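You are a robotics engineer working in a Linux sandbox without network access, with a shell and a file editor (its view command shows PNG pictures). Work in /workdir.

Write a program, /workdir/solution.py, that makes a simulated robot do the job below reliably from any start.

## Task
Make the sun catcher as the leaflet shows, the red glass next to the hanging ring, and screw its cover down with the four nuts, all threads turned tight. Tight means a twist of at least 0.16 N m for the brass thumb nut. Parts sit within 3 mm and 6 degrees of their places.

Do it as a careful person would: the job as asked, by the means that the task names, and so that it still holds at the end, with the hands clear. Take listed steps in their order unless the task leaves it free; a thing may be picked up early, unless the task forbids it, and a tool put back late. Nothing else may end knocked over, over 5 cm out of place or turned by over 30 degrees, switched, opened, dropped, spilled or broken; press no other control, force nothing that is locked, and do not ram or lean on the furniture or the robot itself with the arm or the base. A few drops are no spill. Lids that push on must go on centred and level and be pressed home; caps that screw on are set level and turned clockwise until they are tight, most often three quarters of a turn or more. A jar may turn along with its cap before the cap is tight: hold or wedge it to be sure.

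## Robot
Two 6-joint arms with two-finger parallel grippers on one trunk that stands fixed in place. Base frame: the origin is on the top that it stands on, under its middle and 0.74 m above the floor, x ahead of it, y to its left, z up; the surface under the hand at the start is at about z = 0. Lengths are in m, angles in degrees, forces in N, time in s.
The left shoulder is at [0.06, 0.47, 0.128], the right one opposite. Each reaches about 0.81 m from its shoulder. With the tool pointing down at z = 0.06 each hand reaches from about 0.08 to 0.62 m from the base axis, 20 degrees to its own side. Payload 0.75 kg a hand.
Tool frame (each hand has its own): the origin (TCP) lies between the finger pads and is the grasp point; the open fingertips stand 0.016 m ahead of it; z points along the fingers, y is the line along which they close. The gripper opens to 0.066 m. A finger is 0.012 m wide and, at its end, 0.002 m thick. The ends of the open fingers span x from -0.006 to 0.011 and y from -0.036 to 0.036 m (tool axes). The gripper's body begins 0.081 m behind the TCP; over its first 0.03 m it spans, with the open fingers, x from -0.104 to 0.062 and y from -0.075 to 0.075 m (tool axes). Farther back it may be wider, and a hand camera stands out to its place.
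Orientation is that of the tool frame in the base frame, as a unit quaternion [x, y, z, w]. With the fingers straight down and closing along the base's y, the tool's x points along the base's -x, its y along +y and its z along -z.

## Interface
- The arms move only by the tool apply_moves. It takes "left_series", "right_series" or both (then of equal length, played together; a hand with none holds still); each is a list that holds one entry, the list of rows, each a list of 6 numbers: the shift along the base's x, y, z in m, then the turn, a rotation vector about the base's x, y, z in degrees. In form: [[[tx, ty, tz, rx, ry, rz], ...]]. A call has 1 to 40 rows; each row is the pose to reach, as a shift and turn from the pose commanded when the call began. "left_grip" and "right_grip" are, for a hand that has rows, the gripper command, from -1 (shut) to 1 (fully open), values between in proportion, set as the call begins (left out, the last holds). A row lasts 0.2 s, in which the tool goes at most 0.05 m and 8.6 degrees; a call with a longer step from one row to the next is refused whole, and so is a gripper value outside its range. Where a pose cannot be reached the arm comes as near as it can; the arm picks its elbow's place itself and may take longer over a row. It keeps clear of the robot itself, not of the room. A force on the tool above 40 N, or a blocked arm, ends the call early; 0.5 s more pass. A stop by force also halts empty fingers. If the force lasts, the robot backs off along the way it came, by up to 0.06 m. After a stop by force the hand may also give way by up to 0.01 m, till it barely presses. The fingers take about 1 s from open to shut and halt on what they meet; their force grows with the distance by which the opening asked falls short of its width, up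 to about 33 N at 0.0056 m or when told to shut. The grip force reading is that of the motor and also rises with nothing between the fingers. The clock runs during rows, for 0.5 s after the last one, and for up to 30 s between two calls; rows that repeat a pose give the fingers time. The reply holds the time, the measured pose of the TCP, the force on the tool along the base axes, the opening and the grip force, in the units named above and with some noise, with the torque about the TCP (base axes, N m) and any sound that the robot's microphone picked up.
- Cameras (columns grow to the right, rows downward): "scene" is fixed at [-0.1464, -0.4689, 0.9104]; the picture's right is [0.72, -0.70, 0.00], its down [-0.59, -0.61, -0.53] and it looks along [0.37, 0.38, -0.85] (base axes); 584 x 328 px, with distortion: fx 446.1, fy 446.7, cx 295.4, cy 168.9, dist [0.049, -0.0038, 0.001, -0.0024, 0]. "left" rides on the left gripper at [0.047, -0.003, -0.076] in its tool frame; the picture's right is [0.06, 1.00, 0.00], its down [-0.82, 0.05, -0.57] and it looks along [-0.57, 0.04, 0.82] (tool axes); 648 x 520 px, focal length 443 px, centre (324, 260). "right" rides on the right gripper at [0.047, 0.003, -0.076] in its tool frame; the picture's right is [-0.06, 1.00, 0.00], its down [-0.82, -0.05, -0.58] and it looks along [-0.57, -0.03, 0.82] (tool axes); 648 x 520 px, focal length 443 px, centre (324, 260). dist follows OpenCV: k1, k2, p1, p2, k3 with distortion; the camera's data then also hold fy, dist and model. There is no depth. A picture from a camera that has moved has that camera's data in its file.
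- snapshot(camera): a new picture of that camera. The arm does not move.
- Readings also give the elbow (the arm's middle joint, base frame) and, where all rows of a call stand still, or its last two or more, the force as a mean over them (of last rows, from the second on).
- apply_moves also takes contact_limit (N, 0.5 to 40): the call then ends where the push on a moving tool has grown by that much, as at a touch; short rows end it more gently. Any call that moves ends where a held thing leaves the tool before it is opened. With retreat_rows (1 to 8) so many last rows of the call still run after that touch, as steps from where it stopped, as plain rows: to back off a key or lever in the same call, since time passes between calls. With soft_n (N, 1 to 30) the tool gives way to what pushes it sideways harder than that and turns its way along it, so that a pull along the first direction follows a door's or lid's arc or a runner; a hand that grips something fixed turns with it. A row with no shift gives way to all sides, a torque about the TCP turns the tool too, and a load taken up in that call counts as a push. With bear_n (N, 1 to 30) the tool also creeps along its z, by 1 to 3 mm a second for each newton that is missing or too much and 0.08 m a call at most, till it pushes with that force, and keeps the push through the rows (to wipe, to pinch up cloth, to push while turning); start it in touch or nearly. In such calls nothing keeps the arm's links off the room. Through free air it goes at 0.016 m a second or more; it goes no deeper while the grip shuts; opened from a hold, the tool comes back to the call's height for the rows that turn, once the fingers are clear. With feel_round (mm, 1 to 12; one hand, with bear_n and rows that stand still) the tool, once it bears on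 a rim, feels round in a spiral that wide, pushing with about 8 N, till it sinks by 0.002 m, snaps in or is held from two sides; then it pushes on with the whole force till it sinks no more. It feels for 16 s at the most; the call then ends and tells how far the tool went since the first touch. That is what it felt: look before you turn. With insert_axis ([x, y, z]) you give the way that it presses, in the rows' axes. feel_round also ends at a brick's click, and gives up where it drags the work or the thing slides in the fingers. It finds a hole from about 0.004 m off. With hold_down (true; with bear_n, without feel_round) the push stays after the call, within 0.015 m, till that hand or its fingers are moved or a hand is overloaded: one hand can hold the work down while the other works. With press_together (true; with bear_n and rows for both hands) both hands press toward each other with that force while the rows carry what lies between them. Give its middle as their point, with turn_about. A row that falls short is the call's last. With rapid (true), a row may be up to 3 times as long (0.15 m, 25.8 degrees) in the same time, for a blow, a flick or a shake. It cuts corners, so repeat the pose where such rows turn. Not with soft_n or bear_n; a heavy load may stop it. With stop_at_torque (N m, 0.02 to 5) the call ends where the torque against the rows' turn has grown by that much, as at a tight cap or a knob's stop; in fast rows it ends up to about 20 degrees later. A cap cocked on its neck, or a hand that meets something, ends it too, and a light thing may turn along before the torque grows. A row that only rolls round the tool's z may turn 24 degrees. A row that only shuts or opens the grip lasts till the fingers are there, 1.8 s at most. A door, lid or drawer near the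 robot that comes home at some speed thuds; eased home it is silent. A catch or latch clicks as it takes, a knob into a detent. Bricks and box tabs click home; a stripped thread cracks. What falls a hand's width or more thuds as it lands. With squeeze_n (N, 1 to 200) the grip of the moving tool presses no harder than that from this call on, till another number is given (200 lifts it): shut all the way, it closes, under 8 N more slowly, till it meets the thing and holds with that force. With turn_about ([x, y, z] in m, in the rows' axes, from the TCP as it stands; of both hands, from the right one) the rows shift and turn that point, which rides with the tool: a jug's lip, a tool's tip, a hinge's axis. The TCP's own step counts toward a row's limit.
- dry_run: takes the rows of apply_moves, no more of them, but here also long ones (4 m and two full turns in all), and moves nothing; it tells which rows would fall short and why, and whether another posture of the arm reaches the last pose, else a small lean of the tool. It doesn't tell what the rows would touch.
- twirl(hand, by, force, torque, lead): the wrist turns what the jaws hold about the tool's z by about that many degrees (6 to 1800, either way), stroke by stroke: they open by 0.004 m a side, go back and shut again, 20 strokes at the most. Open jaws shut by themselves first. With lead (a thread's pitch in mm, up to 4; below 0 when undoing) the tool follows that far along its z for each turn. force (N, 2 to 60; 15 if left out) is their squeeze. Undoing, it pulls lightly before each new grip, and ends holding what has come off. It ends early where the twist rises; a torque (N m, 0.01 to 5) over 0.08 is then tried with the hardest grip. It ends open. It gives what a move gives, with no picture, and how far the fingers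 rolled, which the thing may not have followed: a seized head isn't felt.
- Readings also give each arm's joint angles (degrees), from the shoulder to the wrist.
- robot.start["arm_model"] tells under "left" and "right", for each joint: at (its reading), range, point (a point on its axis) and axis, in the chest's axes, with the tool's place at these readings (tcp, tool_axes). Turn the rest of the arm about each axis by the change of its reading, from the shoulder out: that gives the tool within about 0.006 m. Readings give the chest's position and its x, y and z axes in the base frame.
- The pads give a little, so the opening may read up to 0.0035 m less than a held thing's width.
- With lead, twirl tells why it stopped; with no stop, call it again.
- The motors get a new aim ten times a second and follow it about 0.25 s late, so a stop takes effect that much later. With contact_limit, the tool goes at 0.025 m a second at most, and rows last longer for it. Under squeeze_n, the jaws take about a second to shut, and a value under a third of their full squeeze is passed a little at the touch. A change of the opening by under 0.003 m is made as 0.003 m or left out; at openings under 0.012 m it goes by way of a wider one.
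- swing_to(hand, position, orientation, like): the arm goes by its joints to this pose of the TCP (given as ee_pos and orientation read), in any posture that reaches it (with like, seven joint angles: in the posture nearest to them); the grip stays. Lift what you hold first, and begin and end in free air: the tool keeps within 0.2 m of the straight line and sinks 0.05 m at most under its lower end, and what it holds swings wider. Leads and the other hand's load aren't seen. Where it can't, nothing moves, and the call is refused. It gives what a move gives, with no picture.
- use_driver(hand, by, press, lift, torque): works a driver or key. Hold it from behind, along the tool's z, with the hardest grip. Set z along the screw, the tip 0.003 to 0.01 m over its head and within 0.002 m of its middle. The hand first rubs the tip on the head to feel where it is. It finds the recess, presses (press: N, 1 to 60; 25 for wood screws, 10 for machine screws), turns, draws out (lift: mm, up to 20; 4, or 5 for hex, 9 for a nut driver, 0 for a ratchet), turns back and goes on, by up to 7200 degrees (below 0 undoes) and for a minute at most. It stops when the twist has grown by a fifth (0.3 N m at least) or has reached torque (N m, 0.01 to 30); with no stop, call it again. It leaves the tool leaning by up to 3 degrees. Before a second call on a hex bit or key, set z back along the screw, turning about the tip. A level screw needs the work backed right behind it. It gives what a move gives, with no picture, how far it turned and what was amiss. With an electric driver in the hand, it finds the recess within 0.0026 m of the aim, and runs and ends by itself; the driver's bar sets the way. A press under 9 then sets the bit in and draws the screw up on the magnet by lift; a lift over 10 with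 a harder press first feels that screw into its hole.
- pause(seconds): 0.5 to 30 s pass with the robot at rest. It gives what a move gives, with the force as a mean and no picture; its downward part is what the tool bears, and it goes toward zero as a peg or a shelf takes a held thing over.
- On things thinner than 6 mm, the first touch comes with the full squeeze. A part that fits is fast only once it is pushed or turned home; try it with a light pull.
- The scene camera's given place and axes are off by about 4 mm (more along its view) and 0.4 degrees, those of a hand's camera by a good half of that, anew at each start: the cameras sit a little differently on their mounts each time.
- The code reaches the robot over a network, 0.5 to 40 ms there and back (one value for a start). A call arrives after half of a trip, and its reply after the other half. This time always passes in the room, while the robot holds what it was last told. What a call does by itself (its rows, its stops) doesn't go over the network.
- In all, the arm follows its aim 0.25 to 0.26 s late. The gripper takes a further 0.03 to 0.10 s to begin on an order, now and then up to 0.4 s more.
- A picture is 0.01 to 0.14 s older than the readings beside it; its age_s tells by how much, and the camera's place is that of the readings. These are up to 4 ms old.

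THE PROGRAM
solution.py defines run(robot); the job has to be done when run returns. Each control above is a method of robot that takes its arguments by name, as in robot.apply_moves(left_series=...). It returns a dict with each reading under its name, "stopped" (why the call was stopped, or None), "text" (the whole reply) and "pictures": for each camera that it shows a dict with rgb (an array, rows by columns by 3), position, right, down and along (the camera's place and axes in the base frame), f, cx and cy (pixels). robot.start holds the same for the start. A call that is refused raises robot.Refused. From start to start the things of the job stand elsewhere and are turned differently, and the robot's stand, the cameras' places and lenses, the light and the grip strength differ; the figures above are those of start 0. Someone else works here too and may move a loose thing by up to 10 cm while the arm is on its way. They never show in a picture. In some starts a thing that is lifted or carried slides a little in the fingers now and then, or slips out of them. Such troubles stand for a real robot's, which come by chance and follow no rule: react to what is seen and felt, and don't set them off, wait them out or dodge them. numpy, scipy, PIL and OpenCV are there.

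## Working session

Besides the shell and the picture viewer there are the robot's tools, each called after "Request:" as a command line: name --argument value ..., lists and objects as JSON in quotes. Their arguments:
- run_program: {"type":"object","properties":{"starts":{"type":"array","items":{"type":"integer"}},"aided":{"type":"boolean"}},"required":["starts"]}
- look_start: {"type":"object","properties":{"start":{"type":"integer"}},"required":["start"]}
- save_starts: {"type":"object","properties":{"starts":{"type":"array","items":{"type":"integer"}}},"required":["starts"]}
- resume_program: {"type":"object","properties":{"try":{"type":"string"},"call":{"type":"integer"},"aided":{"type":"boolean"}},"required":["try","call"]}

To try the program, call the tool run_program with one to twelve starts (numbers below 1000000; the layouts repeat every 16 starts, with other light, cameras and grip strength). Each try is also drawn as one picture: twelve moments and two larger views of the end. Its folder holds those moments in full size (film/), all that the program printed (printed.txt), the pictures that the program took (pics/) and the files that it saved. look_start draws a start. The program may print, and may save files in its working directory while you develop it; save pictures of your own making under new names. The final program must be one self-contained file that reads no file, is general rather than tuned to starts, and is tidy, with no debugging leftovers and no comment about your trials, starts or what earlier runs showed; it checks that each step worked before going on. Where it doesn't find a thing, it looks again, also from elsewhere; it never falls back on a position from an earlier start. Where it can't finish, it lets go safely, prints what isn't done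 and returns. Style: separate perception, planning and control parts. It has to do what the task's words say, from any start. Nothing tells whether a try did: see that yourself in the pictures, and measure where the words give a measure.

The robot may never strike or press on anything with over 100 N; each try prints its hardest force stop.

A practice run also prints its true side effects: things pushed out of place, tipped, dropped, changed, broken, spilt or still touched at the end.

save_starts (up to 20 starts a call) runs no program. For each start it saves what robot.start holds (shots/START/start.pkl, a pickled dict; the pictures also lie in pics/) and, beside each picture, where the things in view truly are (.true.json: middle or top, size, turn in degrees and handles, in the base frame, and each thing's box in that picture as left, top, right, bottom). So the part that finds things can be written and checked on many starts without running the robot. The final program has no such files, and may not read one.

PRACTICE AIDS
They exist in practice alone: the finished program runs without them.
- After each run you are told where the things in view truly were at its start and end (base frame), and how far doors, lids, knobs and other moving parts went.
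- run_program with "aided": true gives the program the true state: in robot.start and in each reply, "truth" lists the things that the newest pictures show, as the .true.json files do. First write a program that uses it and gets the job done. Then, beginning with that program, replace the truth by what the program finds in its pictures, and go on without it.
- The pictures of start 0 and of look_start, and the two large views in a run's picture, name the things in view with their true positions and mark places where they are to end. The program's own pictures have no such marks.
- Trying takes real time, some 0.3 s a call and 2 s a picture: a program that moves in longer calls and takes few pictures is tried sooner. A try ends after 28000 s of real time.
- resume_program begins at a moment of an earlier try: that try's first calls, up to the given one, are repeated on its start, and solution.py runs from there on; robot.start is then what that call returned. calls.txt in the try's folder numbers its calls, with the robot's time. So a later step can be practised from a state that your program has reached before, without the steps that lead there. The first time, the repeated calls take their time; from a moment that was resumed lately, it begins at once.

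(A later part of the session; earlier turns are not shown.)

View /tmp/m208a.png

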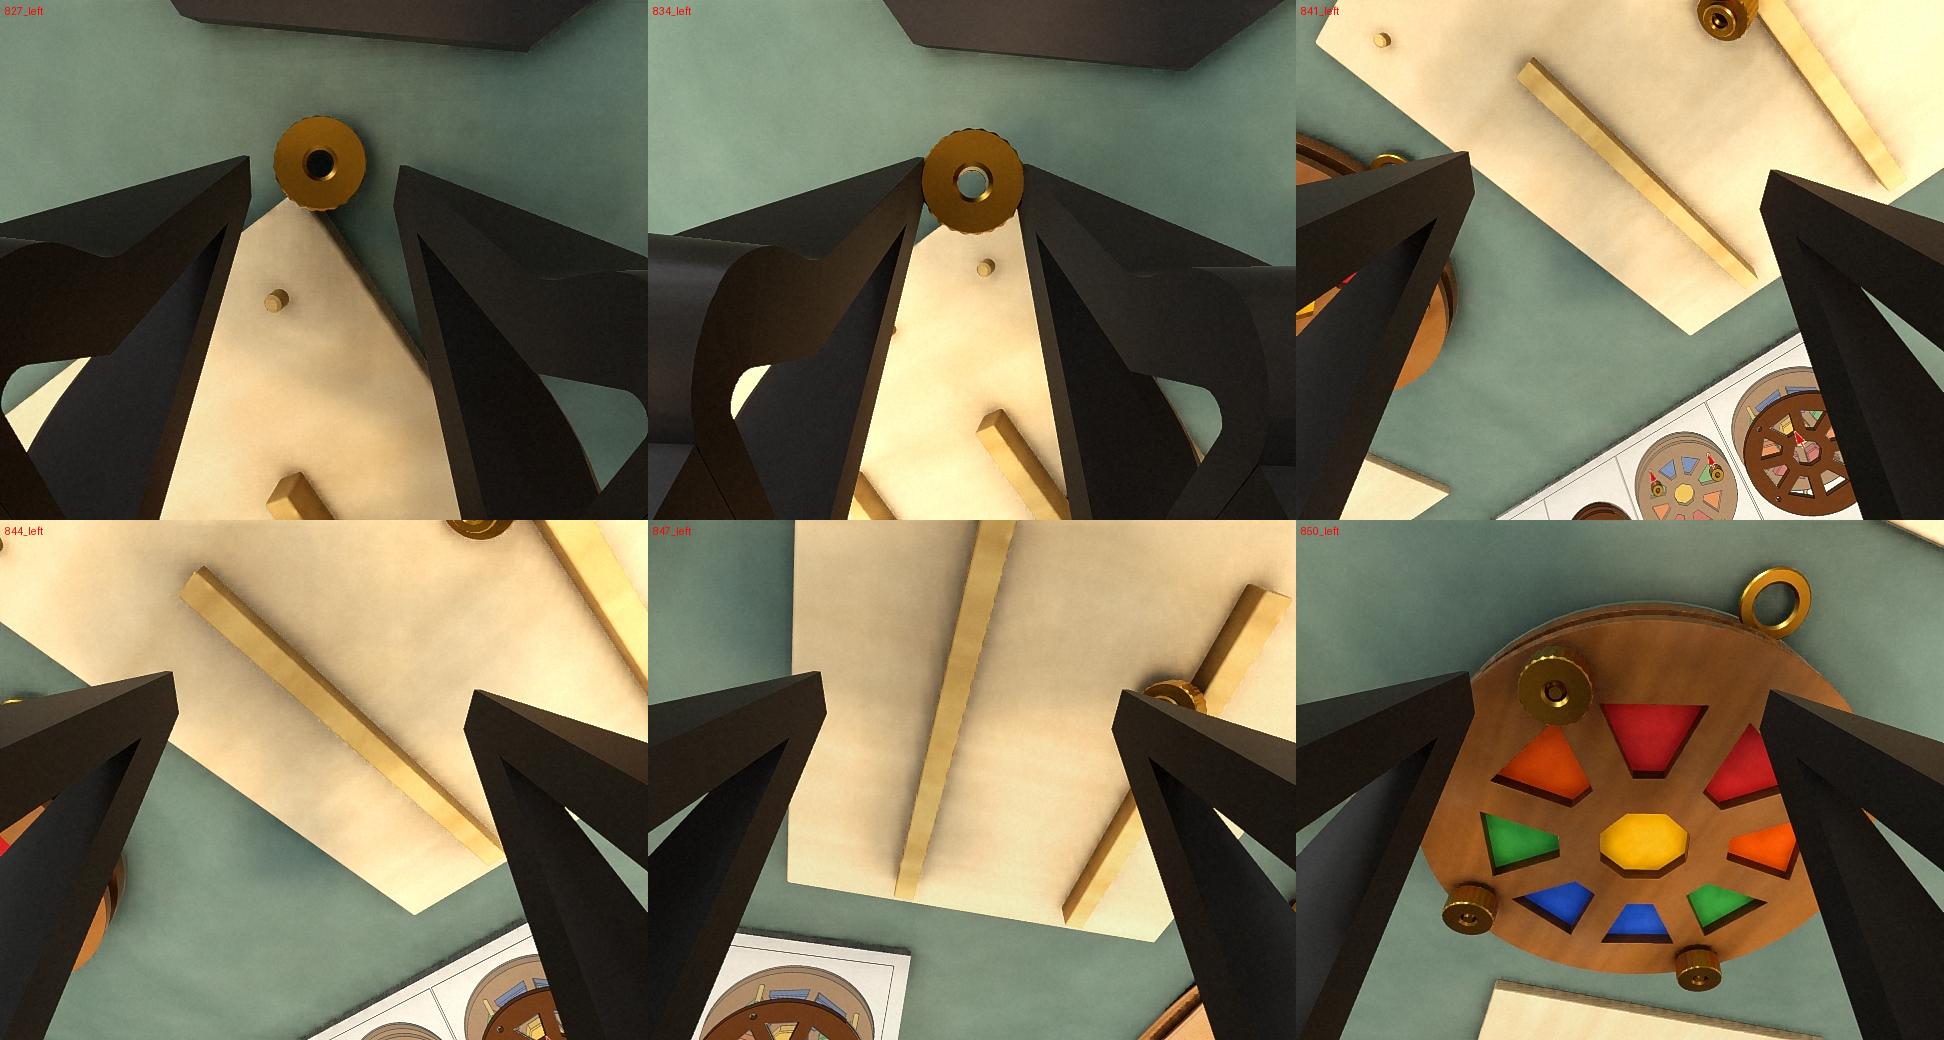

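```bash
cd /workdir && cat src/30_perception.py
```

```text
# ======================================================================
# Perception: the hand cameras and what they show
# ======================================================================


def picture_pose(picture):
    axes = np.c_[picture["right"], picture["down"], picture["along"]]
    return pose(picture["position"], Rotation.from_matrix(axes).as_matrix())


def to_hsv(rgb):
    return cv2.cvtColor(np.clip(rgb, 0, 255).astype(np.float32) / 255, cv2.COLOR_RGB2HSV)


def sample(image, pixels, interpolation=cv2.INTER_LINEAR, outside=0):
    grid = np.asarray(pixels, np.float32).reshape(-1, pixels.shape[-2], 2)
    values = cv2.remap(image, grid, None, interpolation, borderMode=cv2.BORDER_CONSTANT, borderValue=outside)
    return values.reshape(pixels.shape[:-1] + image.shape[2:])


class Calibration:
    """An arm's true tool and camera poses for its joint readings.

    The values are six joint offsets, the give of shoulder and elbow under the arm's
    weight, and the camera's shift and turn on its mount.
    """

    MOUNTS = {"left": (0.047, -0.0028, -0.0757), "right": (0.047, 0.0028, -0.0757)}
    SPREAD = np.r_[[3 * DEG] * 6, [1 * DEG] * 2, [5 * MM] * 3, [1.5 * DEG] * 3]
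    NOISE = np.r_[[0.3 * MM] * 3, [0.08 * DEG] * 3]

    def __init__(self, kin, picture, side):
        self.kin = kin
        camera = picture_pose(picture)
        self.mount = pose(self.MOUNTS[side], (inverse(kin.tool) @ camera)[:3, :3])
        self.bias = camera[:3, 3] - (kin.tool @ self.mount)[:3, 3]
        self.values = np.zeros(14)
        self.fitted = False

    def errors(self, q, values=None):
        values = self.values if values is None else values
        return values[:6] + np.r_[0, values[6:8], 0, 0, 0] * self.kin.levers(q)

    def tool(self, q, values=None):
        return self.kin.forward(q + self.errors(q, values))

    def lens(self, values=None):
        values = self.values if values is None else values
        return nudged(self.mount, values[8:14])

    def joints_of_picture(self, picture, seed):
        q = self.kin.solve(shifted(picture_pose(picture), -self.bias) @ inverse(self.mount), seed)
        return seed if q is None else q

    def posture(self, target, near, margin=1.0):
        """The joint readings at which the tool truly is at target, or None."""
        close = np.abs(difference(target, self.kin.forward(near))) < [0.08] * 3 + [0.6] * 3
        q = self.kin.solve(target, near if close.all() else self.kin.seed(target))
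        if q is None:
            return None
        q -= self.errors(q - self.errors(q))
        q[5] = wrap(q[5])
        return q if self.kin.allowed(q, margin) else None

    def fit(self, sightings):
        """Fit the values to (joints, the frame's pose in the camera) pairs; return the frame, or None if they disagree."""
        first = self.tool(sightings[0][0]) @ self.lens() @ sightings[0][1]

        def frame(x):
            return level_pose((x[14], x[15], FRAME_TOP), x[16])

        def misses(x):
            rows = []
            for q, seen in sightings:
                camera = frame(x) @ inverse(seen)
                step = difference(self.tool(q, x), camera @ inverse(self.lens(x)))
                rows.append(step / self.NOISE)
            return np.array(rows)

        start = np.r_[self.values, first[:2, 3], yaw_of(first)]
        scale = np.r_[self.SPREAD, 0.01, 0.01, 0.05]
        x = least_squares(lambda x: np.r_[misses(x).ravel(), x[:14] / self.SPREAD], start,
                          x_scale=scale, loss="soft_l1", f_scale=2.0).x
        if np.linalg.norm(misses(x), axis=1).max() > 12:
            return None
        self.values, self.fitted = x[:14], True
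        return frame(x)


def link(models, frames):
    """Turn the arms' first joints until both put the frame in one place; return it, or None if they cannot."""

    def turned(turns):
        feet = [pose(model.kin.points[0]) for model in models]
        return [foot @ pose(turn=model.kin.axes[0] * turn) @ inverse(foot) @ frame
                for model, foot, frame, turn in zip(models, feet, frames, turns)]

    def misses(turns):
        return np.r_[difference(*turned(turns))[[0, 1, 5]] / [MM, MM, 0.3 * DEG], turns / (2 * DEG)]

    result = least_squares(misses, np.zeros(2))
    if np.linalg.norm(result.fun) > 7:
        return None
    for model, turn in zip(models, result.x):
        model.values[0] += turn
    return turned(result.x)[0]


class View:
    """One picture of a hand camera."""

    def __init__(self, picture, model, q, opening):
        self.rgb = picture["rgb"].astype(np.float32)
        self.focal, self.centre = picture["f"], np.array([picture["cx"], picture["cy"]])
        self.model, self.q, self.opening = model, q, opening
        self.update()

    def update(self):
        """Take up the arm's newest calibration."""
        self.tool = self.model.tool(self.q)
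        self.camera = self.tool @ self.model.lens()
        self.to_camera = inverse(self.camera)
        self.eye = self.camera[:3, 3]
        self.fingers = np.zeros(self.rgb.shape[:2], np.uint8)
        for side in (-1, 1):
            self.fill(self.fingers, apply(self.tool, finger_corners(self.opening, side)), 5 if self.model.fitted else 25)

    @cached_property
    def hsv(self):
        return to_hsv(cv2.GaussianBlur(self.rgb, (0, 0), 1.0))

    def project(self, points):
        seen = apply(self.to_camera, points)
        return seen[..., :2] / np.maximum(seen[..., 2:], 0.01) * self.focal + self.centre

    def rays(self, pixels):
        flat = (np.asarray(pixels, float) - self.centre) / self.focal
        return unit(np.concatenate([flat, np.ones_like(flat[..., :1])], axis=-1)) @ self.camera[:3, :3].T

    def on_level(self, pixels, z):
        rays = self.rays(pixels)
        return self.eye + rays * (z - self.eye[2]) / np.minimum(rays[..., 2:], -0.05)

    def fill(self, mask, corners, margin):
        hull = cv2.convexHull(np.clip(self.project(corners), -3000, 3000).round().astype(np.int32))
        cv2.fillConvexPoly(mask, hull, 1)
        cv2.polylines(mask, [hull], True, 1, 2 * margin)

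    def hidden(self, occluders=()):
        """The mask of what the fingers and these convex things cover."""
        mask = self.fingers.copy()
        for corners in occluders:
            self.fill(mask, corners, 3)
        return mask

    def outline(self, edges_from, place, spacing=4.0):
        """Points on a shape's edges in its own axes, their pixels and outward normals."""
        edges = edges_from(apply(inverse(place), self.eye))
        ends = self.project(apply(place, edges))
        runs = ends[:, 1] - ends[:, 0]
        lengths = np.linalg.norm(runs, axis=1) + 1e-9
        totals = np.cumsum(np.minimum(lengths, 400))
        marks = np.arange(spacing / 2, totals[-1], spacing)
        index = np.searchsorted(totals, marks)
        share = 1 - (totals[index] - marks) / np.minimum(lengths, 400)[index]
        points = edges[index, 0] + share[:, None] * (edges[index, 1] - edges[index, 0])
        normals = (runs / lengths[:, None])[index][:, ::-1] * [-1, 1]
        return points, self.project(apply(place, points)), normals

    def find_edges(self, paint, pixels, normals, reach, hidden):
        """Along each normal, where the paint ends (nan where it is not seen to)."""
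        offsets = np.arange(-reach - 3, reach + 3.01, 0.5)
        line = pixels[:, None] + normals[:, None] * offsets[:, None]
        along = normals[:, None, ::-1] * [1, -1]
        profile = sum(sample(self.rgb, line + k * along, cv2.INTER_CUBIC) for k in (-1.3, 0, 1.3)) / 3
        hsv = to_hsv(profile)
        likeness = paint.likeness(hsv)
        if paint.shaded_walls:
            likeness *= hsv[..., 2] / 0.5
        clear = sample(hidden, line, cv2.INTER_NEAREST, 1) == 0
        step = np.linalg.norm(profile[:, 8:-4] - profile[:, 4:-8], axis=2)
        fall = likeness[:, :-12] - likeness[:, 12:]
        peak = (step >= np.roll(step, 1, axis=1)) & (step >= np.roll(step, -1, axis=1))
        peak &= clear[:, :-12] & clear[:, 12:] & (step > 9) & (fall > -0.3)
        peak[:, [0, -1]] = False
        offsets = offsets[6:-6]
        evidence = np.sqrt(step) * (0.3 + np.maximum(fall, 0)) * peak / (1 + 1.5 * (offsets / reach) ** 2)
        rows, best = np.arange(len(pixels)), np.clip(evidence.argmax(axis=1), 1, len(offsets) - 2)
        before, at, after = (step[rows, best + k] for k in (-1, 0, 1))
        found = offsets[best] + 0.25 * (before - after) / np.minimum(before - 2 * at + after, -1e-3)
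        return np.where(evidence[rows, best] > 0, found, np.nan)


@dataclass
class Fit:
    """A pose, and how much of the outline is in sight and was found."""

    place: np.ndarray
    in_sight: float
    support: float
    count: int

    @property
    def position(self):
        return self.place[:3, 3]


def own_step(place, step):
    return place @ pose(step[:3], step[3:])


def fit_pose(shape, views, guess, spread, reaches, occluders=(), prior=None):
    """Fit a pose to the shape's edges in the views. spread is the prior's, in the shape's own axes."""
    prior = guess if prior is None else prior
    masks = [view.hidden(occluders) for view in views]
    place, slips = guess, np.zeros((len(views), 3))
    size = 6 + slips.size
    stiffness = np.r_[1 / np.asarray(spread) ** 2, np.full(slips.size, 1 / (0.4 * MM if len(views) > 1 else 1e-6) ** 2)]
    for reach in reaches:
        marks, total, visible = [], 0, 0
        for view, mask, slip in zip(views, masks, slips):
            points, pixels, normals = view.outline(shape.edges, shifted(place, slip), 4.0 if reach < 6 else 7.0)
            free = sample(mask, pixels[None], cv2.INTER_NEAREST, 1)[0] == 0
            total, visible = total + len(points), visible + free.sum()
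            points, pixels, normals = points[free], pixels[free], normals[free]
            offsets = view.find_edges(shape.paint, pixels, normals, reach, mask) if free.any() else np.empty(0)
            found = np.isfinite(offsets)
            marks.append((points[found], (pixels + normals * offsets[:, None])[found], normals[found]))
        for _ in range(3):
            away = inverse(prior) @ place
            matrix = np.diag(stiffness)
            gradient = stiffness * np.r_[away[:3, 3], rotation_vector(away), slips.ravel()]
            inliers = 0
            for i, (view, (points, targets, normals)) in enumerate(zip(views, marks)):
                to_camera = view.to_camera @ shifted(place, slips[i])
                seen = apply(to_camera, points)
                flat = seen[:, :2] / seen[:, 2:]
                misses = ((flat * view.focal + view.centre - targets) * normals).sum(axis=1)
                pull = np.c_[normals, -(normals * flat).sum(axis=1)] * view.focal / seen[:, 2:]
                own = pull @ to_camera[:3, :3]
                jacobian = np.zeros((len(points), size))
                jacobian[:, :6] = np.c_[own, np.cross(points, own)]
                jacobian[:, 6 + 3 * i:9 + 3 * i] = pull @ view.to_camera[:3, :3]
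                noise = max(0.6, reach / 4)
                weights = 1 / (noise ** 2 + misses ** 2)
                matrix += jacobian.T @ (jacobian * weights[:, None])
                gradient += jacobian.T @ (weights * misses)
                inliers += (np.abs(misses) < 1.0).sum()
            step = -np.linalg.solve(matrix, gradient)
            place, slips = own_step(place, step[:6]), slips + step[6:].reshape(-1, 3)
    return Fit(place, visible / max(total, 1), inliers / max(visible, 1), int(inliers))


def refit(shape, views, guess, spread, starts, occluders=()):
    """The best of several fits, begun at these steps away from the guess."""
    fits = [fit_pose(shape, views, guess, spread, (5, 3, 2), occluders)]
    fits += [fit_pose(shape, views, own_step(guess, step), spread, (11, 7, 4, 3, 2), occluders, guess) for step in starts]
    return max(fits, key=lambda fit: fit.count)


def around(*steps):
    """No step, and each of these (millimetres and degrees) either way."""
    steps = np.array(steps) * np.repeat([MM, DEG], 3)
    return np.concatenate([np.zeros((1, 6)), steps, -steps])


def top_view(view, image, middle, half, cell, z):
    """The image as seen from straight above, with rows along y and columns along x; 0 where hidden."""
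    steps = np.arange(-half, half + 1) * cell
    x, y = np.meshgrid(middle[0] + steps, middle[1] + steps)
    pixels = view.project(np.stack([x, y, np.full_like(x, z)], axis=-1))
    return sample(image * (1 - view.fingers), pixels)


def locate_plate(plate, view, near, z, half_range):
    """Rough poses of a plate within half_range of near, the best first. Their yaw holds to an eighth turn."""
    cell, size = 2.5 * MM, 44
    half = size + int(half_range / cell)
    wood = top_view(view, 2 * plate.paint.likeness(view.hsv).astype(np.float32) - 1, near, half, cell, z)
    found = []
    for scale, yaw in itertools.product((0.92, 1.0, 1.08), np.arange(10) * EIGHTH / 10):
        template = np.zeros((2 * size + 1,) * 2, np.float32)
        for polygon, value in [(plate.rim * 1.07, -1), (plate.rim, 1)] + [(w, -1) for w in plate.windows]:
            corners = apply(level_pose((0, 0, 0), yaw), polygon)[:, :2] * scale / cell + size
            cv2.fillPoly(template, [np.round(corners * 16).astype(np.int32)], value, shift=4)
        _, score, _, cell_at = cv2.minMaxLoc(cv2.matchTemplate(wood, template, cv2.TM_CCORR) / np.abs(template).sum())
        middle = np.r_[near[:2] + (np.array(cell_at) + size - half) * cell, z]
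        found.append((score, level_pose(view.eye + (middle - view.eye) / scale, yaw)))
    return [place for score, place in sorted(found, key=lambda f: -f[0])[:3] if score > 0.15]


FREE = np.r_[[20 * MM] * 3, [8 * DEG] * 3]


def find_plate(plate, view, near, z, half_range, occluders=()):
    """The plate's pose from one view, or None."""
    fits = [fit_pose(plate, [view], guess, FREE, (14, 9, 5, 3, 2), occluders)
            for guess in locate_plate(plate, view, np.asarray(near, float), z, half_range)]
    best = max(fits, key=lambda fit: fit.count, default=None)
    return best if best and best.support > 0.5 and best.count > 100 else None


@dataclass
class Blob:
    """A patch of one paint. size is its area over that of the part; doubt runs from 0 to about 1."""

    pixel: np.ndarray
    position: np.ndarray
    size: float
    doubt: float


def find_blobs(view, solid, z=0.012):
    mask = (solid.paint.likeness(view.hsv) > 0.5).astype(np.uint8) * (1 - view.fingers)
    mask = cv2.morphologyEx(cv2.morphologyEx(mask, cv2.MORPH_OPEN, np.ones((3, 3))), cv2.MORPH_CLOSE, np.ones((5, 5)))
    rim = cv2.dilate(view.fingers, np.ones((5, 5)), borderValue=1)
    blobs = []
    for contour in cv2.findContours(mask, cv2.RETR_EXTERNAL, cv2.CHAIN_APPROX_NONE)[0]:
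        hull = cv2.convexHull(contour)
        moments = cv2.moments(hull)
        if moments["m00"] < 60 or cv2.contourArea(contour) < 0.25 * moments["m00"]:
            continue
        pixel = np.array([moments["m10"], moments["m01"]]) / moments["m00"]
        position = view.on_level(pixel, z)
        seen = apply(view.to_camera, position)
        size = moments["m00"] * seen[2] ** 3 / np.linalg.norm(seen) / view.focal ** 2 / solid.area
        cut = rim[contour[:, 0, 1], contour[:, 0, 0]].mean() > 0.08
        roundness = moments["m00"] / np.pi / cv2.minEnclosingCircle(hull)[1] ** 2
        slant = np.linalg.norm(seen) / (view.eye[2] - z)
        doubt = abs(np.log(size / 1.05)) + 0.3 * cut + 2 * max(0.0, 0.65 - roundness) + 0.3 * max(0.0, slant - 1.3)
        blobs.append(Blob(pixel, position, size, doubt))
    return blobs


def nearest_blob(view, solid, near, radius):
    blobs = [b for b in find_blobs(view, solid, near[2]) if 0.3 < b.size < 3.2 and flat_distance(b.position, near) < radius]
    return min(blobs, key=lambda b: flat_distance(b.position, near), default=None)


def crossing(views, pixels, z):
    """The point nearest to the pixels' rays, drawn a little toward the height z."""
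    matrix, vector = 0.02 * np.outer(UP, UP), 0.02 * z * UP
    for view, pixel in zip(views, pixels):
        ray = view.rays(pixel)
        across = np.eye(3) - np.outer(ray, ray)
        matrix, vector = matrix + across, vector + across @ view.eye
    return np.linalg.solve(matrix, vector)


def contrast(solid, view, likeness, place):
    """How much better the paint fits just inside the outline than just outside."""
    _, pixels, normals = view.outline(solid.silhouette, place, 10.0)
    inside, outside = sample(likeness, np.stack([pixels - 3 * normals, pixels + 3 * normals]))
    return float(np.mean(inside - outside))


LYING = np.r_[[10 * MM] * 3, 15 * DEG, 15 * DEG, 30 * DEG]


def find_solid(solid, views, near, radius, occluders=()):
    """The pose of a loose part that lies within radius of near, or None."""
    sightings = [(view, blob) for view in views if (blob := nearest_blob(view, solid, near, radius))]
    if not sightings:
        return None
    views = [view for view, _ in sightings]
    middle = crossing(views, [blob.pixel for _, blob in sightings], near[2])
    maps = [cv2.GaussianBlur(solid.paint.likeness(view.hsv).astype(np.float32), (0, 0), 3) for view in views]
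    guesses = [pose(middle, attitude) @ pose(-solid.centroid) for attitude in solid.attitudes]
    guesses.sort(key=lambda g: -sum(contrast(solid, view, likeness, g) for view, likeness in zip(views, maps)))
    fits = [fit_pose(solid, views, guess, LYING, (12, 8, 5, 3, 2), occluders) for guess in guesses[:8]]
    best = max(fits, key=lambda fit: fit.count)
    for _ in range(2):
        if 0.4 < best.support < 0.88:
            best = refit(solid, views, best.place, LYING, around((0, 0, 3, 0, 0, 0), (0, 0, 0, 8, 0, 0), (0, 0, 0, 0, 8, 0)), occluders)
    return best


def credit(kind, views, fit):
    """How far a loose part's fit can be trusted.

    Brass shows few clear edges. A fallen part is easily mistaken for the end of something
    larger, unless its paint ends with its outline all round.
    """
    if tilt_of(fit.place) < 45 * DEG:
        return fit.support + 0.08 * (kind == "brass")
    spills = []
    for view in views:
        _, pixels, normals = view.outline(SOLIDS[kind].silhouette, fit.place, 6.0)
        spills.append(np.mean(PAINTS[kind].likeness(sample(view.hsv, (pixels + 7 * normals)[None])) > 0.5))
    return fit.support + (0.14 if kind == "brass" and np.mean(spills) < 0.03 else -0.04)


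def shows_collar(view, nut):
    """Whether the face on top of a nut is not smooth but carries the collar, which belongs underneath."""
    top = fit_pose(SOLIDS["brass"], [view], nut, np.r_[[1 * MM] * 3, [1 * DEG] * 3], (3, 2)).place
    pixels = view.project(apply(top, np.stack([circle(r, 36, NUT_HEIGHT / 2) for r in np.arange(5.5, 9.6, 0.5) * MM])))
    free = ~sample(view.fingers, pixels, cv2.INTER_NEAREST, 1).any(axis=0)
    brightness = sample(view.rgb.mean(axis=2), pixels)[:, free]
    return free.sum() > 12 and np.median(np.abs(np.diff(brightness, 2, axis=0)).max(axis=0)) > 0.33 * (brightness.mean() + 5)


COCKED = 12 * DEG


def fit_nut(view, guess):
    """The pose of a nut on a stud: upright, unless a cocked one fits much better."""
    shifts, tilts = around((3, 0, 0, 0, 0, 0), (0, 3, 0, 0, 0, 0), (0, 0, 3, 0, 0, 0)), around((0, 0, 0, 20, 0, 0), (0, 0, 0, 0, 20, 0))
    upright = refit(SOLIDS["brass"], [view], guess, np.r_[2 * MM, 2 * MM, 4 * MM, [1 * DEG] * 3], shifts)
    cocked = refit(SOLIDS["brass"], [view], shifted(guess, 3 * MM * UP), np.r_[[3 * MM] * 3, [20 * DEG] * 3], tilts)
    return cocked if tilt_of(cocked.place) > COCKED and cocked.support > upright.support + 0.1 else upright


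def attitude_of_nut(views, nut):
    """A nut's fitted pose, turned over if it shows its collar, and spun until its y axis is level."""
    if tilt_of(nut) < 45 * DEG and np.mean([shows_collar(view, nut) for view in views]) > 0.5:
        nut = nut @ pose(NUT_COLLAR * UP, (np.pi, 0, 0))
    return nut @ pose(turn=np.arctan2(nut[2, 1], nut[2, 0]) * UP)


def ring_evidence(view, frame):
    """For each of the eight spokes, how much a brass ring shows at its end."""
    likeness = PAINTS["brass"].likeness(view.hsv).astype(np.float32)
    evidence = np.zeros(8)
    for k in range(8):
        middle = heading(k * EIGHTH) * RING_CIRCLE
        band, eye = (view.project(apply(frame, middle + circle(r, 24, -3 * MM)))[None] for r in (9.3 * MM, 5 * MM))
        free = sample(view.fingers, band, cv2.INTER_NEAREST, 1) == 0
        evidence[k] = np.mean(free * (sample(likeness, band) - sample(likeness, eye)))
    return evidence


def in_eighths(place, like):
    """A plate's pose, turned by whole eighths to the yaw nearest to that of like."""
    return place @ level_pose((0, 0, 0), np.round((yaw_of(like) - yaw_of(place)) / EIGHTH) * EIGHTH)


def hole_evidence(view, cover):
    """How much more the odd spokes of the cover look drilled than the even ones."""
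    evidence = 0.0
    for k in range(8):
        middle = heading(k * EIGHTH) * STUD_CIRCLE
        pixels = np.stack([view.project(apply(cover, middle + circle(r * COVER_HOLE_RADIUS, 12))) for r in (0.5, 1.7)])
        if not sample(view.fingers, pixels, cv2.INTER_NEAREST, 1).any():
            hole, wood = sample(view.rgb, pixels)
            evidence += np.linalg.norm(hole - wood.mean(axis=0), axis=1).mean() / np.linalg.norm(wood.mean(axis=0)) * (-1) ** (k + 1)
    return evidence


def rail_evidence(view, cover):
    """How much more the rails under the cover seem to run along its x axis than along its y axis."""
    evidence = np.zeros(8)
    for k in range(8):
        spots = heading((k + 0.5) * EIGHTH) * 50 * MM + circle(4 * MM, 8, -COVER_THICKNESS)
        pixels = view.project(apply(cover, spots))[None]
        colour = sample(view.hsv, pixels)[0]
        evidence[k] = np.nan if sample(view.fingers, pixels, cv2.INTER_NEAREST, 1).any() else np.mean(colour[:, 1] * colour[:, 2])
    across, along = evidence[[1, 2, 5, 6]], evidence[[0, 3, 4, 7]]
    return 0.0 if np.isnan(across).all() or np.isnan(along).all() else np.nanmean(across) - np.nanmean(along)


def paper_likeness(view):
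    hue, saturation, value = np.moveaxis(view.hsv, -1, 0)
    greenish = ramp((60 - np.abs(hue - 140)) / 10) * ramp((saturation - 0.07) / 0.03)
    return (ramp((0.2 - saturation) / 0.06) * ramp((value - 0.42) / 0.1) * (1 - greenish)).astype(np.float32)


def locate_leaflet(views):
    """The middle of the leaflet's front foot, with x pointing into the leaflet, or None."""
    middle, cell, half, size = np.array([0.5, 0.0]), 5 * MM, 100, 54
    paper = np.clip(sum(top_view(view, 2 * paper_likeness(view) - 1, middle, half, cell, 0.0) for view in views), -1, 1)
    end, found = LEAFLET_WIDTH / 2, []
    for yaw in np.radians(np.arange(-20, 21, 2.5)):
        template = np.zeros((2 * size + 1,) * 2, np.float32)
        for near, far, side, value in ((-0.02, 0.012, end + 0.05, -1), (0.0, 0.02, end, 1)):
            corners = apply(level_pose((0, 0, 0), yaw), [[near, -side, 0], [far, -side, 0], [far, side, 0], [near, side, 0]])
            cv2.fillPoly(template, [np.round((corners[:, :2] / cell + size) * 16).astype(np.int32)], value, shift=4)
        template[template < 0] *= (template > 0).sum() / (template < 0).sum()
        _, score, _, at = cv2.minMaxLoc(cv2.matchTemplate(paper, template, cv2.TM_CCORR) / np.abs(template).sum())
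        found.append((score, level_pose(np.r_[middle + (np.array(at) + size - half) * cell, 0.0], yaw)))
    score, place = max(found, key=lambda f: f[0])
    return place if score > 0.3 else None


def shades(view, points):
    """The colour at these places without its brightness; nan where it is hidden."""
    pixels = view.project(points)[None]
    rgb = sample(cv2.GaussianBlur(view.rgb, (0, 0), 2), pixels)[0] + 1
    hidden = (sample(view.fingers, pixels, cv2.INTER_NEAREST, 1)[0] > 0) | (rgb.max(axis=1) < 45)
    return np.where(hidden[:, None], np.nan, rgb / rgb.sum(axis=1, keepdims=True))
```

```bash
cd /workdir && cat src/35_bench.py; cat dev/data.py
```

```text
@dataclass
class Lead:
    """A place where a loose part of some kind was seen."""

    kind: str
    position: np.ndarray
    doubt: float


class Bench:
    """What is known about the things on the table."""

    CELL = 0.01
    GRID = np.stack(np.meshgrid(np.arange(0.0, 0.55, CELL), np.arange(-0.45, 0.451, CELL), 0.0), axis=-1)[:, :, 0]
    TRACKING = np.r_[3 * MM, 3 * MM, 0.4 * MM, 0.12 * DEG, 0.12 * DEG, 1 * DEG]

    def __init__(self):
        self.frame = None
        self.leaflet = None
        self.done = []
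        self.leads = []
        self.table_shade = {}
        self.bare = np.full(self.GRID.shape[:2], 0.45)

    # ---- the frame and what is on it

    @property
    def top(self):
        """The plate that shows on top of the work, and its pose in the frame's axes."""
        if COVER_SLOT in self.done:
            return COVER, COVER_SLOT.places[0]
        return frame_with([slot.number for slot in self.done]), np.eye(4)

    def position(self, slot):
        return (self.frame @ slot.places[0])[:3, 3]

    def hull(self, slot):
        corners = apply(self.frame @ slot.places[0], SEATED[slot.kind].corners)
        return np.r_[corners, corners + THREAD_LENGTH * UP] if slot.kind == "brass" else corners

    def track(self, view, occluders=()):
        """Follow the frame from where it was; False if it is not seen there.

        In the cover's shadow it shows few edges, which will do if they are just where they were.
        """
        plate, offset = self.top
        occluders = list(occluders) + [self.hull(slot) for slot in self.done if slot.kind == "brass"]
        prior = level_pose(np.r_[self.frame[:2, 3], FRAME_TOP], yaw_of(self.frame)) @ offset
        for shifts in (np.zeros((1, 3)), circle(8 * MM, 6)):
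            fits = [fit_pose(plate, [view], shifted(self.frame @ offset, shift), self.TRACKING, reaches, occluders, shifted(prior, shift))
                    for shift in shifts for reaches in ((6, 3, 2), (22, 15, 10, 6, 3, 2))]
            fit = max(fits, key=lambda fit: fit.count)
            if fit.count > 50 and abs(fit.position[2] - prior[2, 3]) < 5 * MM and tilt_of(fit.place) < 2 * DEG:
                if fit.support > 0.55:
                    self.frame = fit.place @ inverse(offset)
                step = difference(fit.place, self.frame @ offset)
                if fit.support > 0.43 and np.linalg.norm(step[:3]) < 1.5 * MM and abs(step[5]) < 1.2 * DEG:
                    return True
        return False

    def turn_evidence(self, view, frame):
        """For each of the eight spokes, how much speaks for the ring being there: its brass, and the colours of the glass."""
        evidence = ring_evidence(view, frame)
        for k, slot in itertools.product(range(8), self.done):
            if slot.kind in WEDGES:
                wedge = frame @ level_pose((0, 0, 0), k * EIGHTH) @ slot.places[0]
                pixels = view.project(apply(wedge, circle(5 * MM, 6, GLASS_HEIGHT / 2)))[None]
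                free = sample(view.fingers, pixels, cv2.INTER_NEAREST, 1) == 0
                evidence[k] += 0.6 * np.mean(free * PAINTS[slot.kind].likeness(sample(view.hsv, pixels)))
        return evidence

    def seat_of(self, kind, place):
        """The slot in which a part with this pose sits and is to stay, or None."""
        slots = NUT_SLOTS if kind == "brass" else [slot for slot in self.done if slot.kind == kind]
        near = (slot for slot in slots if np.all(np.abs(self.position(slot) - place[:3, 3]) < [5 * MM, 5 * MM, 11 * MM]))
        seat = next(near, None)
        return seat if tilt_of(place) < (45 * DEG if seat in self.done else COCKED) else None

    def on_frame(self, position):
        return flat_distance(position, self.frame[:3, 3]) < RING_CIRCLE + RING_RADIUS

    def sits(self, view, slot):
        """Whether the view shows the slot's part in its place; None if it hardly shows that place."""
        if slot.kind == "brass":
            return self.nut_on_stud(view, slot) is not None
        if slot == COVER_SLOT:
            cover = fit_pose(COVER, [view], self.frame @ slot.places[0], FREE, (5, 3, 2))
            return cover.support > 0.7 and abs(cover.position[2] - COVER_TOP) < 2.5 * MM and tilt_of(cover.place) < 2.5 * DEG
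        shape, place = SEATED[slot.kind], self.frame @ slot.places[0]
        nearer = [other for other in self.done if other != slot and other.kind != "cover"
                  and flat_distance(self.position(other), view.eye) < flat_distance(place[:3, 3], view.eye)]
        occluders = [self.hull(other) for other in nearer]
        snug = fit_pose(shape, [view], place, np.r_[[0.5 * MM] * 3, 0.3 * DEG, 0.3 * DEG, 1 * DEG], (7, 4, 3, 2), occluders)
        if snug.in_sight < 0.5:
            return None
        pixels = view.project(apply(snug.place, circle(7.5 * MM, 12, shape.corners[:, 2].max())))[None]
        painted = np.mean(shape.paint.likeness(sample(view.hsv, pixels)) > 0.3)
        away = inverse(place) @ snug.place
        return snug.support > 0.55 and painted > 0.3 and np.linalg.norm(away[:3, 3]) < 2.5 * MM and tilt_of(away) < 5 * DEG

    def nut_on_stud(self, view, slot):
        """The middle of the nut that the view shows on the slot's stud, level and right way up; or None."""
        guess = shifted(self.frame @ slot.places[0], THREAD_LENGTH / 2 * UP)
        fit = fit_nut(view, guess)
        there = fit.support > 0.5 and fit.in_sight > 0.5 and flat_distance(fit.position, guess[:3, 3]) < 5 * MM
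        return fit.position if there and tilt_of(fit.place) < COCKED and not shows_collar(view, fit.place) else None

    # ---- loose parts and bare table

    def explained(self, view):
        """The mask of the studs, the ring and the parts that are in their places."""
        hulls = [self.hull(slot) for slot in self.done if slot.kind != "cover"]
        hulls.append(apply(self.frame, circle(RING_RADIUS, 8) + heading(0) * RING_CIRCLE))
        for stud in circle(STUD_CIRCLE, 4, phase=EIGHTH):
            hulls.append(apply(self.frame, stud + np.r_[circle(STUD_RADIUS, 4), circle(STUD_RADIUS, 4, STUD_TOP - FRAME_TOP)]))
        mask = np.zeros_like(view.fingers)
        for hull in hulls:
            view.fill(mask, hull, 2)
        return mask

    def on_leaflet(self, position):
        if self.leaflet is None:
            return False
        x, y, _ = apply(inverse(self.leaflet), position)
        return x > -5 * MM and abs(y) < LEAFLET_WIDTH / 2 + 0.5 * x

    def notice(self, view):
        """Note the loose parts and the bare table that an empty hand's view shows."""
        explained = self.explained(view)
        for kind, solid in SOLIDS.items():
            for blob in find_blobs(view, solid):
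                column, row = blob.pixel.astype(int)
                if blob.doubt < 1.0 and not explained[row, column] and not self.on_leaflet(blob.position):
                    self.add_lead(Lead(kind, blob.position, blob.doubt))
        for blob in find_blobs(view, COVER, COVER_STORED_TOP):
            if blob.doubt < 1.0 and not self.on_frame(blob.position) and not self.on_leaflet(blob.position):
                self.add_lead(Lead("cover", blob.position, blob.doubt))
        seen = shades(view, self.GRID.reshape(-1, 3)).reshape(self.GRID.shape)
        off = np.linalg.norm(seen - self.table_shade[view.model], axis=-1)
        self.bare = np.where(np.isnan(off), self.bare, 0.7 * self.bare + 0.3 * (off < 0.055))

    def add_lead(self, lead):
        same = [old for old in self.leads if old.kind == lead.kind and flat_distance(old.position, lead.position) < 0.025]
        if all(lead.doubt < old.doubt + 0.15 for old in same):
            self.forget(lead.kind, lead.position, 0.025)
            self.leads.append(lead)

    def forget(self, kind, position, radius=0.03):
        self.leads = [lead for lead in self.leads if lead.kind != kind or flat_distance(lead.position, position) >= radius]

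    def learn_table(self, views):
        """Take the table's colour, as this camera sees it, from round the frame."""
        points = np.r_[self.frame[:2, 3], 0.0] + circle(PLATE_RADIUS + 0.02, 60)
        self.table_shade[views[0].model] = np.nanmedian(np.concatenate([shades(view, points) for view in views]), axis=0)

    def bare_spots(self):
        """Places on the table, and how far round each it looks bare."""
        radii = cv2.distanceTransform((self.bare > 0.5).astype(np.uint8), cv2.DIST_L2, 5) * self.CELL
        return self.GRID.reshape(-1, 3), radii.ravel()
import sys;sys.path.insert(0,'/workdir/dev')
from lib import *
import pickle,time
np.set_printoptions(linewidth=200,suppress=True,precision=2)
U=np.array([1e3]*3+[1/DEG]*3)
class Run:
    def __init__(s,name):
        s.name=name;s.st,s.log=pickle.load(open(f'/workdir/runs/{name}/log.pkl','rb'))
        s.kin={a:Kinematics(s.st,a) for a in('left','right')}
        s.cal={a:Calibration(s.kin[a],s.st['pictures'][a],a) for a in s.kin}
        s.entries=[e for e in s.log if e['kind']=='view']
        s.truth={}
        for e in s.entries:
            for t in e['truth'] or []: s.truth[(t['name'],tuple(t['centre']))]=t
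    def view(s,e,logged=False):
        p=dict(e['picture']);p['rgb']=cv2.imread(f"/workdir/runs/{s.name}/pics/{p['file']}")[...,::-1]
        c=s.cal[e['side']]
        if logged:
            import copy;c=copy.copy(c);c.values=e['values'];c.fitted=bool(np.any(e['values']))
        v=View(p,c,e['q'],e['opening']);v.file=p['file'];v.entry=e;return v
    def views(s,side=None,tag=None,logged=False): return [s.view(e,logged) for e in s.entries if side in(None,e['side']) and tag in(None,e['tag'])]
    def byfile(s,n): return [s.view(e,True) for e in s.entries if int(e['picture']['file'].split('_')[0])==n][0]
    def things(s,word): return [t for k,t in s.truth.items() if word in k[0]]
def draw(view,items,sc=2,mask=True,crop=None):
    im=cv2.resize(view.rgb[...,::-1].astype(np.uint8),None,fx=sc,fy=sc,interpolation=cv2.INTER_CUBIC)
    P=lambda X:np.round(((view.project(X)+.5)*sc-.5)*16).clip(-1e6,1e6).astype(np.int32)
    for shape,place in items:
        E=shape.edges(apply(inverse(place),view.eye)) if hasattr(shape,'edges') else shape
        cv2.polylines(im,list(P(apply(place,E))),False,(255,255,0),1,cv2.LINE_AA,4)
    if mask:
        cs,_=cv2.findContours(view.fingers,cv2.RETR_LIST,cv2.CHAIN_APPROX_SIMPLE)
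        cv2.polylines(im,[(c*sc).astype(np.int32) for c in cs],True,(255,0,255),1)
    if crop is not None:
        (u,v),r=crop;im=cv2.getRectSubPix(im,(int(2*r*sc),int(2*r*sc)),(float(u*sc),float(v*sc)))
    cv2.putText(im,view.file[:-4],(4,14),0,.45,(255,0,255),1)
    return im
def montage(path,ims,cols):
    h=max(i.shape[0] for i in ims);w=max(i.shape[1] for i in ims);rows=-(-len(ims)//cols);c=np.zeros((rows*h,cols*w,3),np.uint8)
    for k,i in enumerate(ims): c[k//cols*h:k//cols*h+i.shape[0],k%cols*w:k%cols*w+i.shape[1]]=i
    cv2.imwrite(path,c)
SETS=['008_start3','009_start1','009_start2','009_start4','009_start5']
```

```bash
cd /workdir && sed -n 1,220p src/20_shapes.py
```

```text
# ======================================================================
# The shapes and colours of the parts
# ======================================================================

FULL_OPENING = 0.066
FINGER_TIP = 16 * MM  # ahead of the TCP
PAD_MIDDLE = 3 * MM  # along the tool's x

PLATE_RADIUS = 95 * MM
FRAME_TOP = 12 * MM
POCKET_FLOOR = 3 * MM
STUD_CIRCLE, STUD_RADIUS, STUD_TOP = 83 * MM, 3 * MM, 40 * MM
RING_CIRCLE, RING_RADIUS = 105 * MM, 11 * MM
COVER_THICKNESS, COVER_STORED_TOP, COVER_HOLE_RADIUS = 6 * MM, 26 * MM, 3.75 * MM
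GLASS_HEIGHT, GLASS_BEVEL, GLASS_BEVEL_HEIGHT = 18 * MM, 1.2 * MM, 1.8 * MM
COVER_TOP = POCKET_FLOOR + GLASS_HEIGHT + COVER_THICKNESS
WEDGE_INNER, WEDGE_OUTER, SUN_APOTHEM = 34 * MM, 69 * MM, 21 * MM
WEDGE_MIDDLE = (WEDGE_INNER + WEDGE_OUTER) / 2
NUT_RADIUS, NUT_HEIGHT, NUT_BORE, NUT_BEVEL, NUT_COLLAR = 11.15 * MM, 13 * MM, 4.4 * MM, 0.5 * MM, 3 * MM
THREAD_PITCH, THREAD_LENGTH = 1 * MM, 6 * MM  # a nut slides down its stud to this far above the cover
LEAFLET_WIDTH, LEAFLET_DEPTH, LEAFLET_HEIGHT = 0.42, 0.193, 0.265
EIGHTH = np.pi / 4


def ramp(x):
    return np.clip(x + 0.5, 0.0, 1.0)


@dataclass(frozen=True)
class Paint:
    """A range of hues (degrees) and of saturations. Where the picture is overexposed, the paint looks yellower and paler."""

    hues: tuple
    saturations: tuple
    darkest: float = 0.12
    yellowing: float = 0.0
    paling: float = 0.0
    shaded_walls: bool = False

    def likeness(self, hsv):
        hue, saturation, value = np.moveaxis(hsv, -1, 0)
        clipped = ramp((value - 0.97) / 0.04)
        half = (self.hues[1] + self.yellowing * clipped - self.hues[0]) / 2
        in_hue = ramp((half - np.abs(wrap(hue - self.hues[0] - half, 360))) / (2 + 0.1 * (self.hues[1] - self.hues[0])))
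        rich = ramp((saturation - self.saturations[0] + self.paling * clipped) / 0.1) * ramp((self.saturations[1] - saturation) / 0.08)
        return in_hue * rich * ramp((value - self.darkest) / 0.06)


PAINTS = {
    "red": Paint((-14, 10), (0.5, 1.1)),
    "orange": Paint((11, 25), (0.72, 1.1), 0.3, yellowing=10, paling=0.04),
    "amber": Paint((34, 54), (0.65, 1.1), 0.3, yellowing=11, paling=0.2),
    "green": Paint((90, 135), (0.42, 1.1)),
    "blue": Paint((208, 245), (0.45, 1.1)),
    "brass": Paint((29, 56), (0.55, 1.1), yellowing=9),
    "wood": Paint((17, 34), (0.5, 0.92), yellowing=8, shaded_walls=True),
}


def octagon(apothem, z=0.0, phase=0.0):
    return circle(apothem / np.cos(EIGHTH / 2), 8, z, phase)


def trapezoid(inner, outer, half_spoke, z=0.0):
    """One eighth of the ring between two radii, along x, less half a spoke on either side."""
    near, far = np.array([inner, outer]) * np.tan(EIGHTH / 2) - half_spoke / np.cos(EIGHTH / 2)
    return np.array([[inner, -near, z], [outer, -far, z], [outer, far, z], [inner, near, z]])


def sides(polygon):
    return np.stack([polygon, np.roll(polygon, -1, axis=0)], axis=1)


def outside_by(polygon, points):
    """Roughly how far points lie outside a convex, anticlockwise polygon, seen from above."""
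    normals = unit(np.cross(np.roll(polygon, -1, axis=0) - polygon, UP))
    return (points @ normals.T - (polygon * normals).sum(axis=1)).max(axis=-1)


class Plate:
    """The top face of a fretted disc. Its x axis runs along a spoke.

    Windows 0 to 7 go round from that spoke and window 8 is in the middle. Glass stands
    out of those that are filled. A thin plate gives the height of its wall: where that
    shows, its upper edge is not told from its lower one, so the rim is left out there.
    """

    paint = PAINTS["wood"]
    area = np.pi * PLATE_RADIUS ** 2

    def __init__(self, apothem, inner, outer, half_spoke, filled=(), wall=0.0):
        self.wall = wall
        window = trapezoid(inner, outer, half_spoke)
        self.windows = [apply(level_pose((0, 0, 0), (k + 0.5) * EIGHTH), window) for k in range(8)] + [octagon(apothem)]
        self.filled = [self.windows[k] for k in filled]
        self.rim = circle(PLATE_RADIUS, 120)
        self.corners = self.rim[::5] - COVER_THICKNESS * UP
        whole = np.concatenate([sides(w[::-1]) for w in self.windows])
        cuts = np.linspace(whole[:, 0], whole[:, 1], 7, axis=1)
        self.all_edges = np.concatenate([sides(self.rim), np.stack([cuts[:, :-1], cuts[:, 1:]], axis=2).reshape(-1, 2, 3)])

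    def edges(self, eye):
        """The edges to look for from eye, each with the part on its left."""
        middles = self.all_edges.mean(axis=1)
        sight = middles + (eye - middles) / max(eye[2], 0.03) * np.array([5 * MM, 9 * MM])[:, None, None]
        clear = np.ones(len(middles), bool)
        to_eye = eye - self.rim
        clear[:len(self.rim)] = self.wall * (unit(self.rim) * to_eye).sum(axis=1) / (to_eye ** 2).sum(axis=1) < 0.004
        for window in self.filled:
            clear &= (outside_by(window, sight) > 0.8 * MM).all(axis=0)
        return self.all_edges[clear]


class Solid:
    """A prism with a bevel round its top, and its origin in its middle.

    rings are its outlines from the foot up to the bevel and on top; hole is that of a bore.
    turns are guesses at its yaw, one of which is near whichever way it lies, and
    flanks are the directions of the side faces on which it may come to stand.
    """

    def __init__(self, paint, rings, turns, flanks, hole=np.empty((0, 3))):
        self.paint, self.corners = paint, np.concatenate(rings)
        tilts = [np.zeros(3)] + [heading(k * np.pi / 3) * 22 * DEG for k in range(6)]
        self.attitudes = [rotation(tilt) @ rotation(yaw * UP) for yaw in turns for tilt in tilts]
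        self.attitudes += [rotation(yaw * UP) @ rotation((0, np.pi / 2, 0)) @ rotation(-flank * UP)
                           for yaw in np.radians(np.arange(0, 360, 15)) for flank in flanks]
        self.creases = np.concatenate([sides(ring) for ring in rings[1:]])
        below = np.concatenate(rings[:-1])
        self.facing = unit(np.cross(self.creases[:, 1] - self.creases[:, 0], self.creases[:, 0] - below))
        self.drop = np.linalg.norm(np.cross(unit(self.creases[:, 1] - self.creases[:, 0]), self.creases[:, 0] - below), axis=1)
        self.hole = sides(hole[::-1])
        self.height = np.ptp(self.corners[:, 2])
        moments = cv2.moments((rings[-2][:, :2] / MM).astype(np.float32))
        self.area = moments["m00"] * MM ** 2
        self.centroid = np.array([moments["m10"], moments["m01"], 0.0]) / moments["m00"] * MM

    def silhouette(self, eye):
        rays = (self.corners - eye) @ rotation_toward(eye)
        hull = cv2.convexHull((rays[:, :2] / -rays[:, 2:] * 1000).astype(np.float32), returnPoints=False)
        return sides(self.corners[hull.ravel()])

    def edges(self, eye):
        """The silhouette, and each crease that has a face wide enough to see below it."""
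        if eye[2] < self.height:
            return self.silhouette(eye)
        sight = eye - self.creases[:, 0]
        width = self.drop * (self.facing * sight).sum(axis=1) / (sight ** 2).sum(axis=1)
        return np.concatenate([self.silhouette(eye), self.creases[width > 0.008], self.hole])


def glass(colour, sunk=0.0):
    """The sun or a wedge, less its sunk foot. The x axis runs square to two parallel faces, outward for a wedge."""
    top = GLASS_HEIGHT / 2
    rings = []
    for z, inset in ((sunk - top, 0.0), (top - GLASS_BEVEL_HEIGHT, 0.0), (top, GLASS_BEVEL)):
        if colour == "amber":
            rings.append(octagon(SUN_APOTHEM - inset, z, EIGHTH / 2))
        else:
            rings.append(trapezoid(WEDGE_INNER + inset, WEDGE_OUTER - inset, 6 * MM + inset, z) - [WEDGE_MIDDLE, 0, 0])
    period, flanks = (45, [0]) if colour == "amber" else (360, [0, 112.5, -112.5])
    return Solid(PAINTS[colour], rings, np.radians(np.arange(0, period, 15)), np.radians(flanks))


def nut():
    top = NUT_HEIGHT / 2
    profile = [(0.6 * NUT_RADIUS, -top), (NUT_RADIUS, NUT_COLLAR - top), (NUT_RADIUS, top - NUT_BEVEL), (NUT_RADIUS - NUT_BEVEL, top)]
    return Solid(PAINTS["brass"], [circle(radius, 32, z) for radius, z in profile], [0.0], [0.0], circle(NUT_BORE, 16, top))


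def frame_with(filled):
    return Plate(21.6 * MM, 33.4 * MM, 69.6 * MM, 5.4 * MM, filled)


FRAME = frame_with(())
COVER = Plate(18.6 * MM, 36.4 * MM, 66.6 * MM, 8.4 * MM, wall=COVER_THICKNESS)
WEDGES = ("red", "orange", "green", "blue")
COLOURS = ("amber", *WEDGES)
SOLIDS = {colour: glass(colour) for colour in COLOURS} | {"brass": nut()}
SEATED = {colour: glass(colour, FRAME_TOP - POCKET_FLOOR) for colour in COLOURS} | {"brass": nut()}


def finger_corners(opening, side):
    """Corners of one finger's hull in the tool frame; side is 1 or -1."""
    corners = np.array([[9, 0, 16], [9, 2, 16], [-2, 0, 16], [-2, 2, 16],
                        [20, 6, -40], [20, 27, -40], [-22.5, 6, -40], [-22.5, 27, -40]]) * MM
    return (corners + [0, opening / 2, 0]) * [1, side, 1]


@dataclass(frozen=True)
class Slot:
    """Where a part belongs on the frame: the number of its window, or of its stud."""

    kind: str
    number: int = 0

    def __str__(self):
        return {"amber": "the sun", "cover": "the cover", "brass": f"the nut on stud {self.number + 1}"}.get(
            self.kind, f"the {self.kind} glass in pocket {self.number + 1}")

    @property
    def places(self):
        """The part's right poses in the axes of the frame's top, whose x points to the ring."""
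        glass_top = POCKET_FLOOR + GLASS_HEIGHT - FRAME_TOP
        if self.kind == "cover":
            return [level_pose((glass_top + COVER_THICKNESS) * UP, 2 * k * EIGHTH) for k in range(4)]
        if self.kind == "brass":
            stud = heading((2 * self.number + 1) * EIGHTH) * STUD_CIRCLE
            return [level_pose(stud + (glass_top + COVER_THICKNESS + NUT_HEIGHT / 2) * UP, k * 15 * DEG) for k in range(24)]
        middle = (glass_top - GLASS_HEIGHT / 2) * UP
        if self.kind == "amber":
            return [level_pose(middle, (k + 0.5) * EIGHTH) for k in range(8)]
        angle = (self.number + 0.5) * EIGHTH
        return [level_pose(middle + heading(angle) * WEDGE_MIDDLE, angle)]


GLASS_SLOTS = [Slot("amber", 8), Slot("red", 0), Slot("red", 7), Slot("orange", 1), Slot("orange", 6),
               Slot("blue", 3), Slot("blue", 4), Slot("green", 2), Slot("green", 5)]
COVER_SLOT = Slot("cover")
NUT_SLOTS = [Slot("brass", k) for k in (0, 2, 1, 3)]
```

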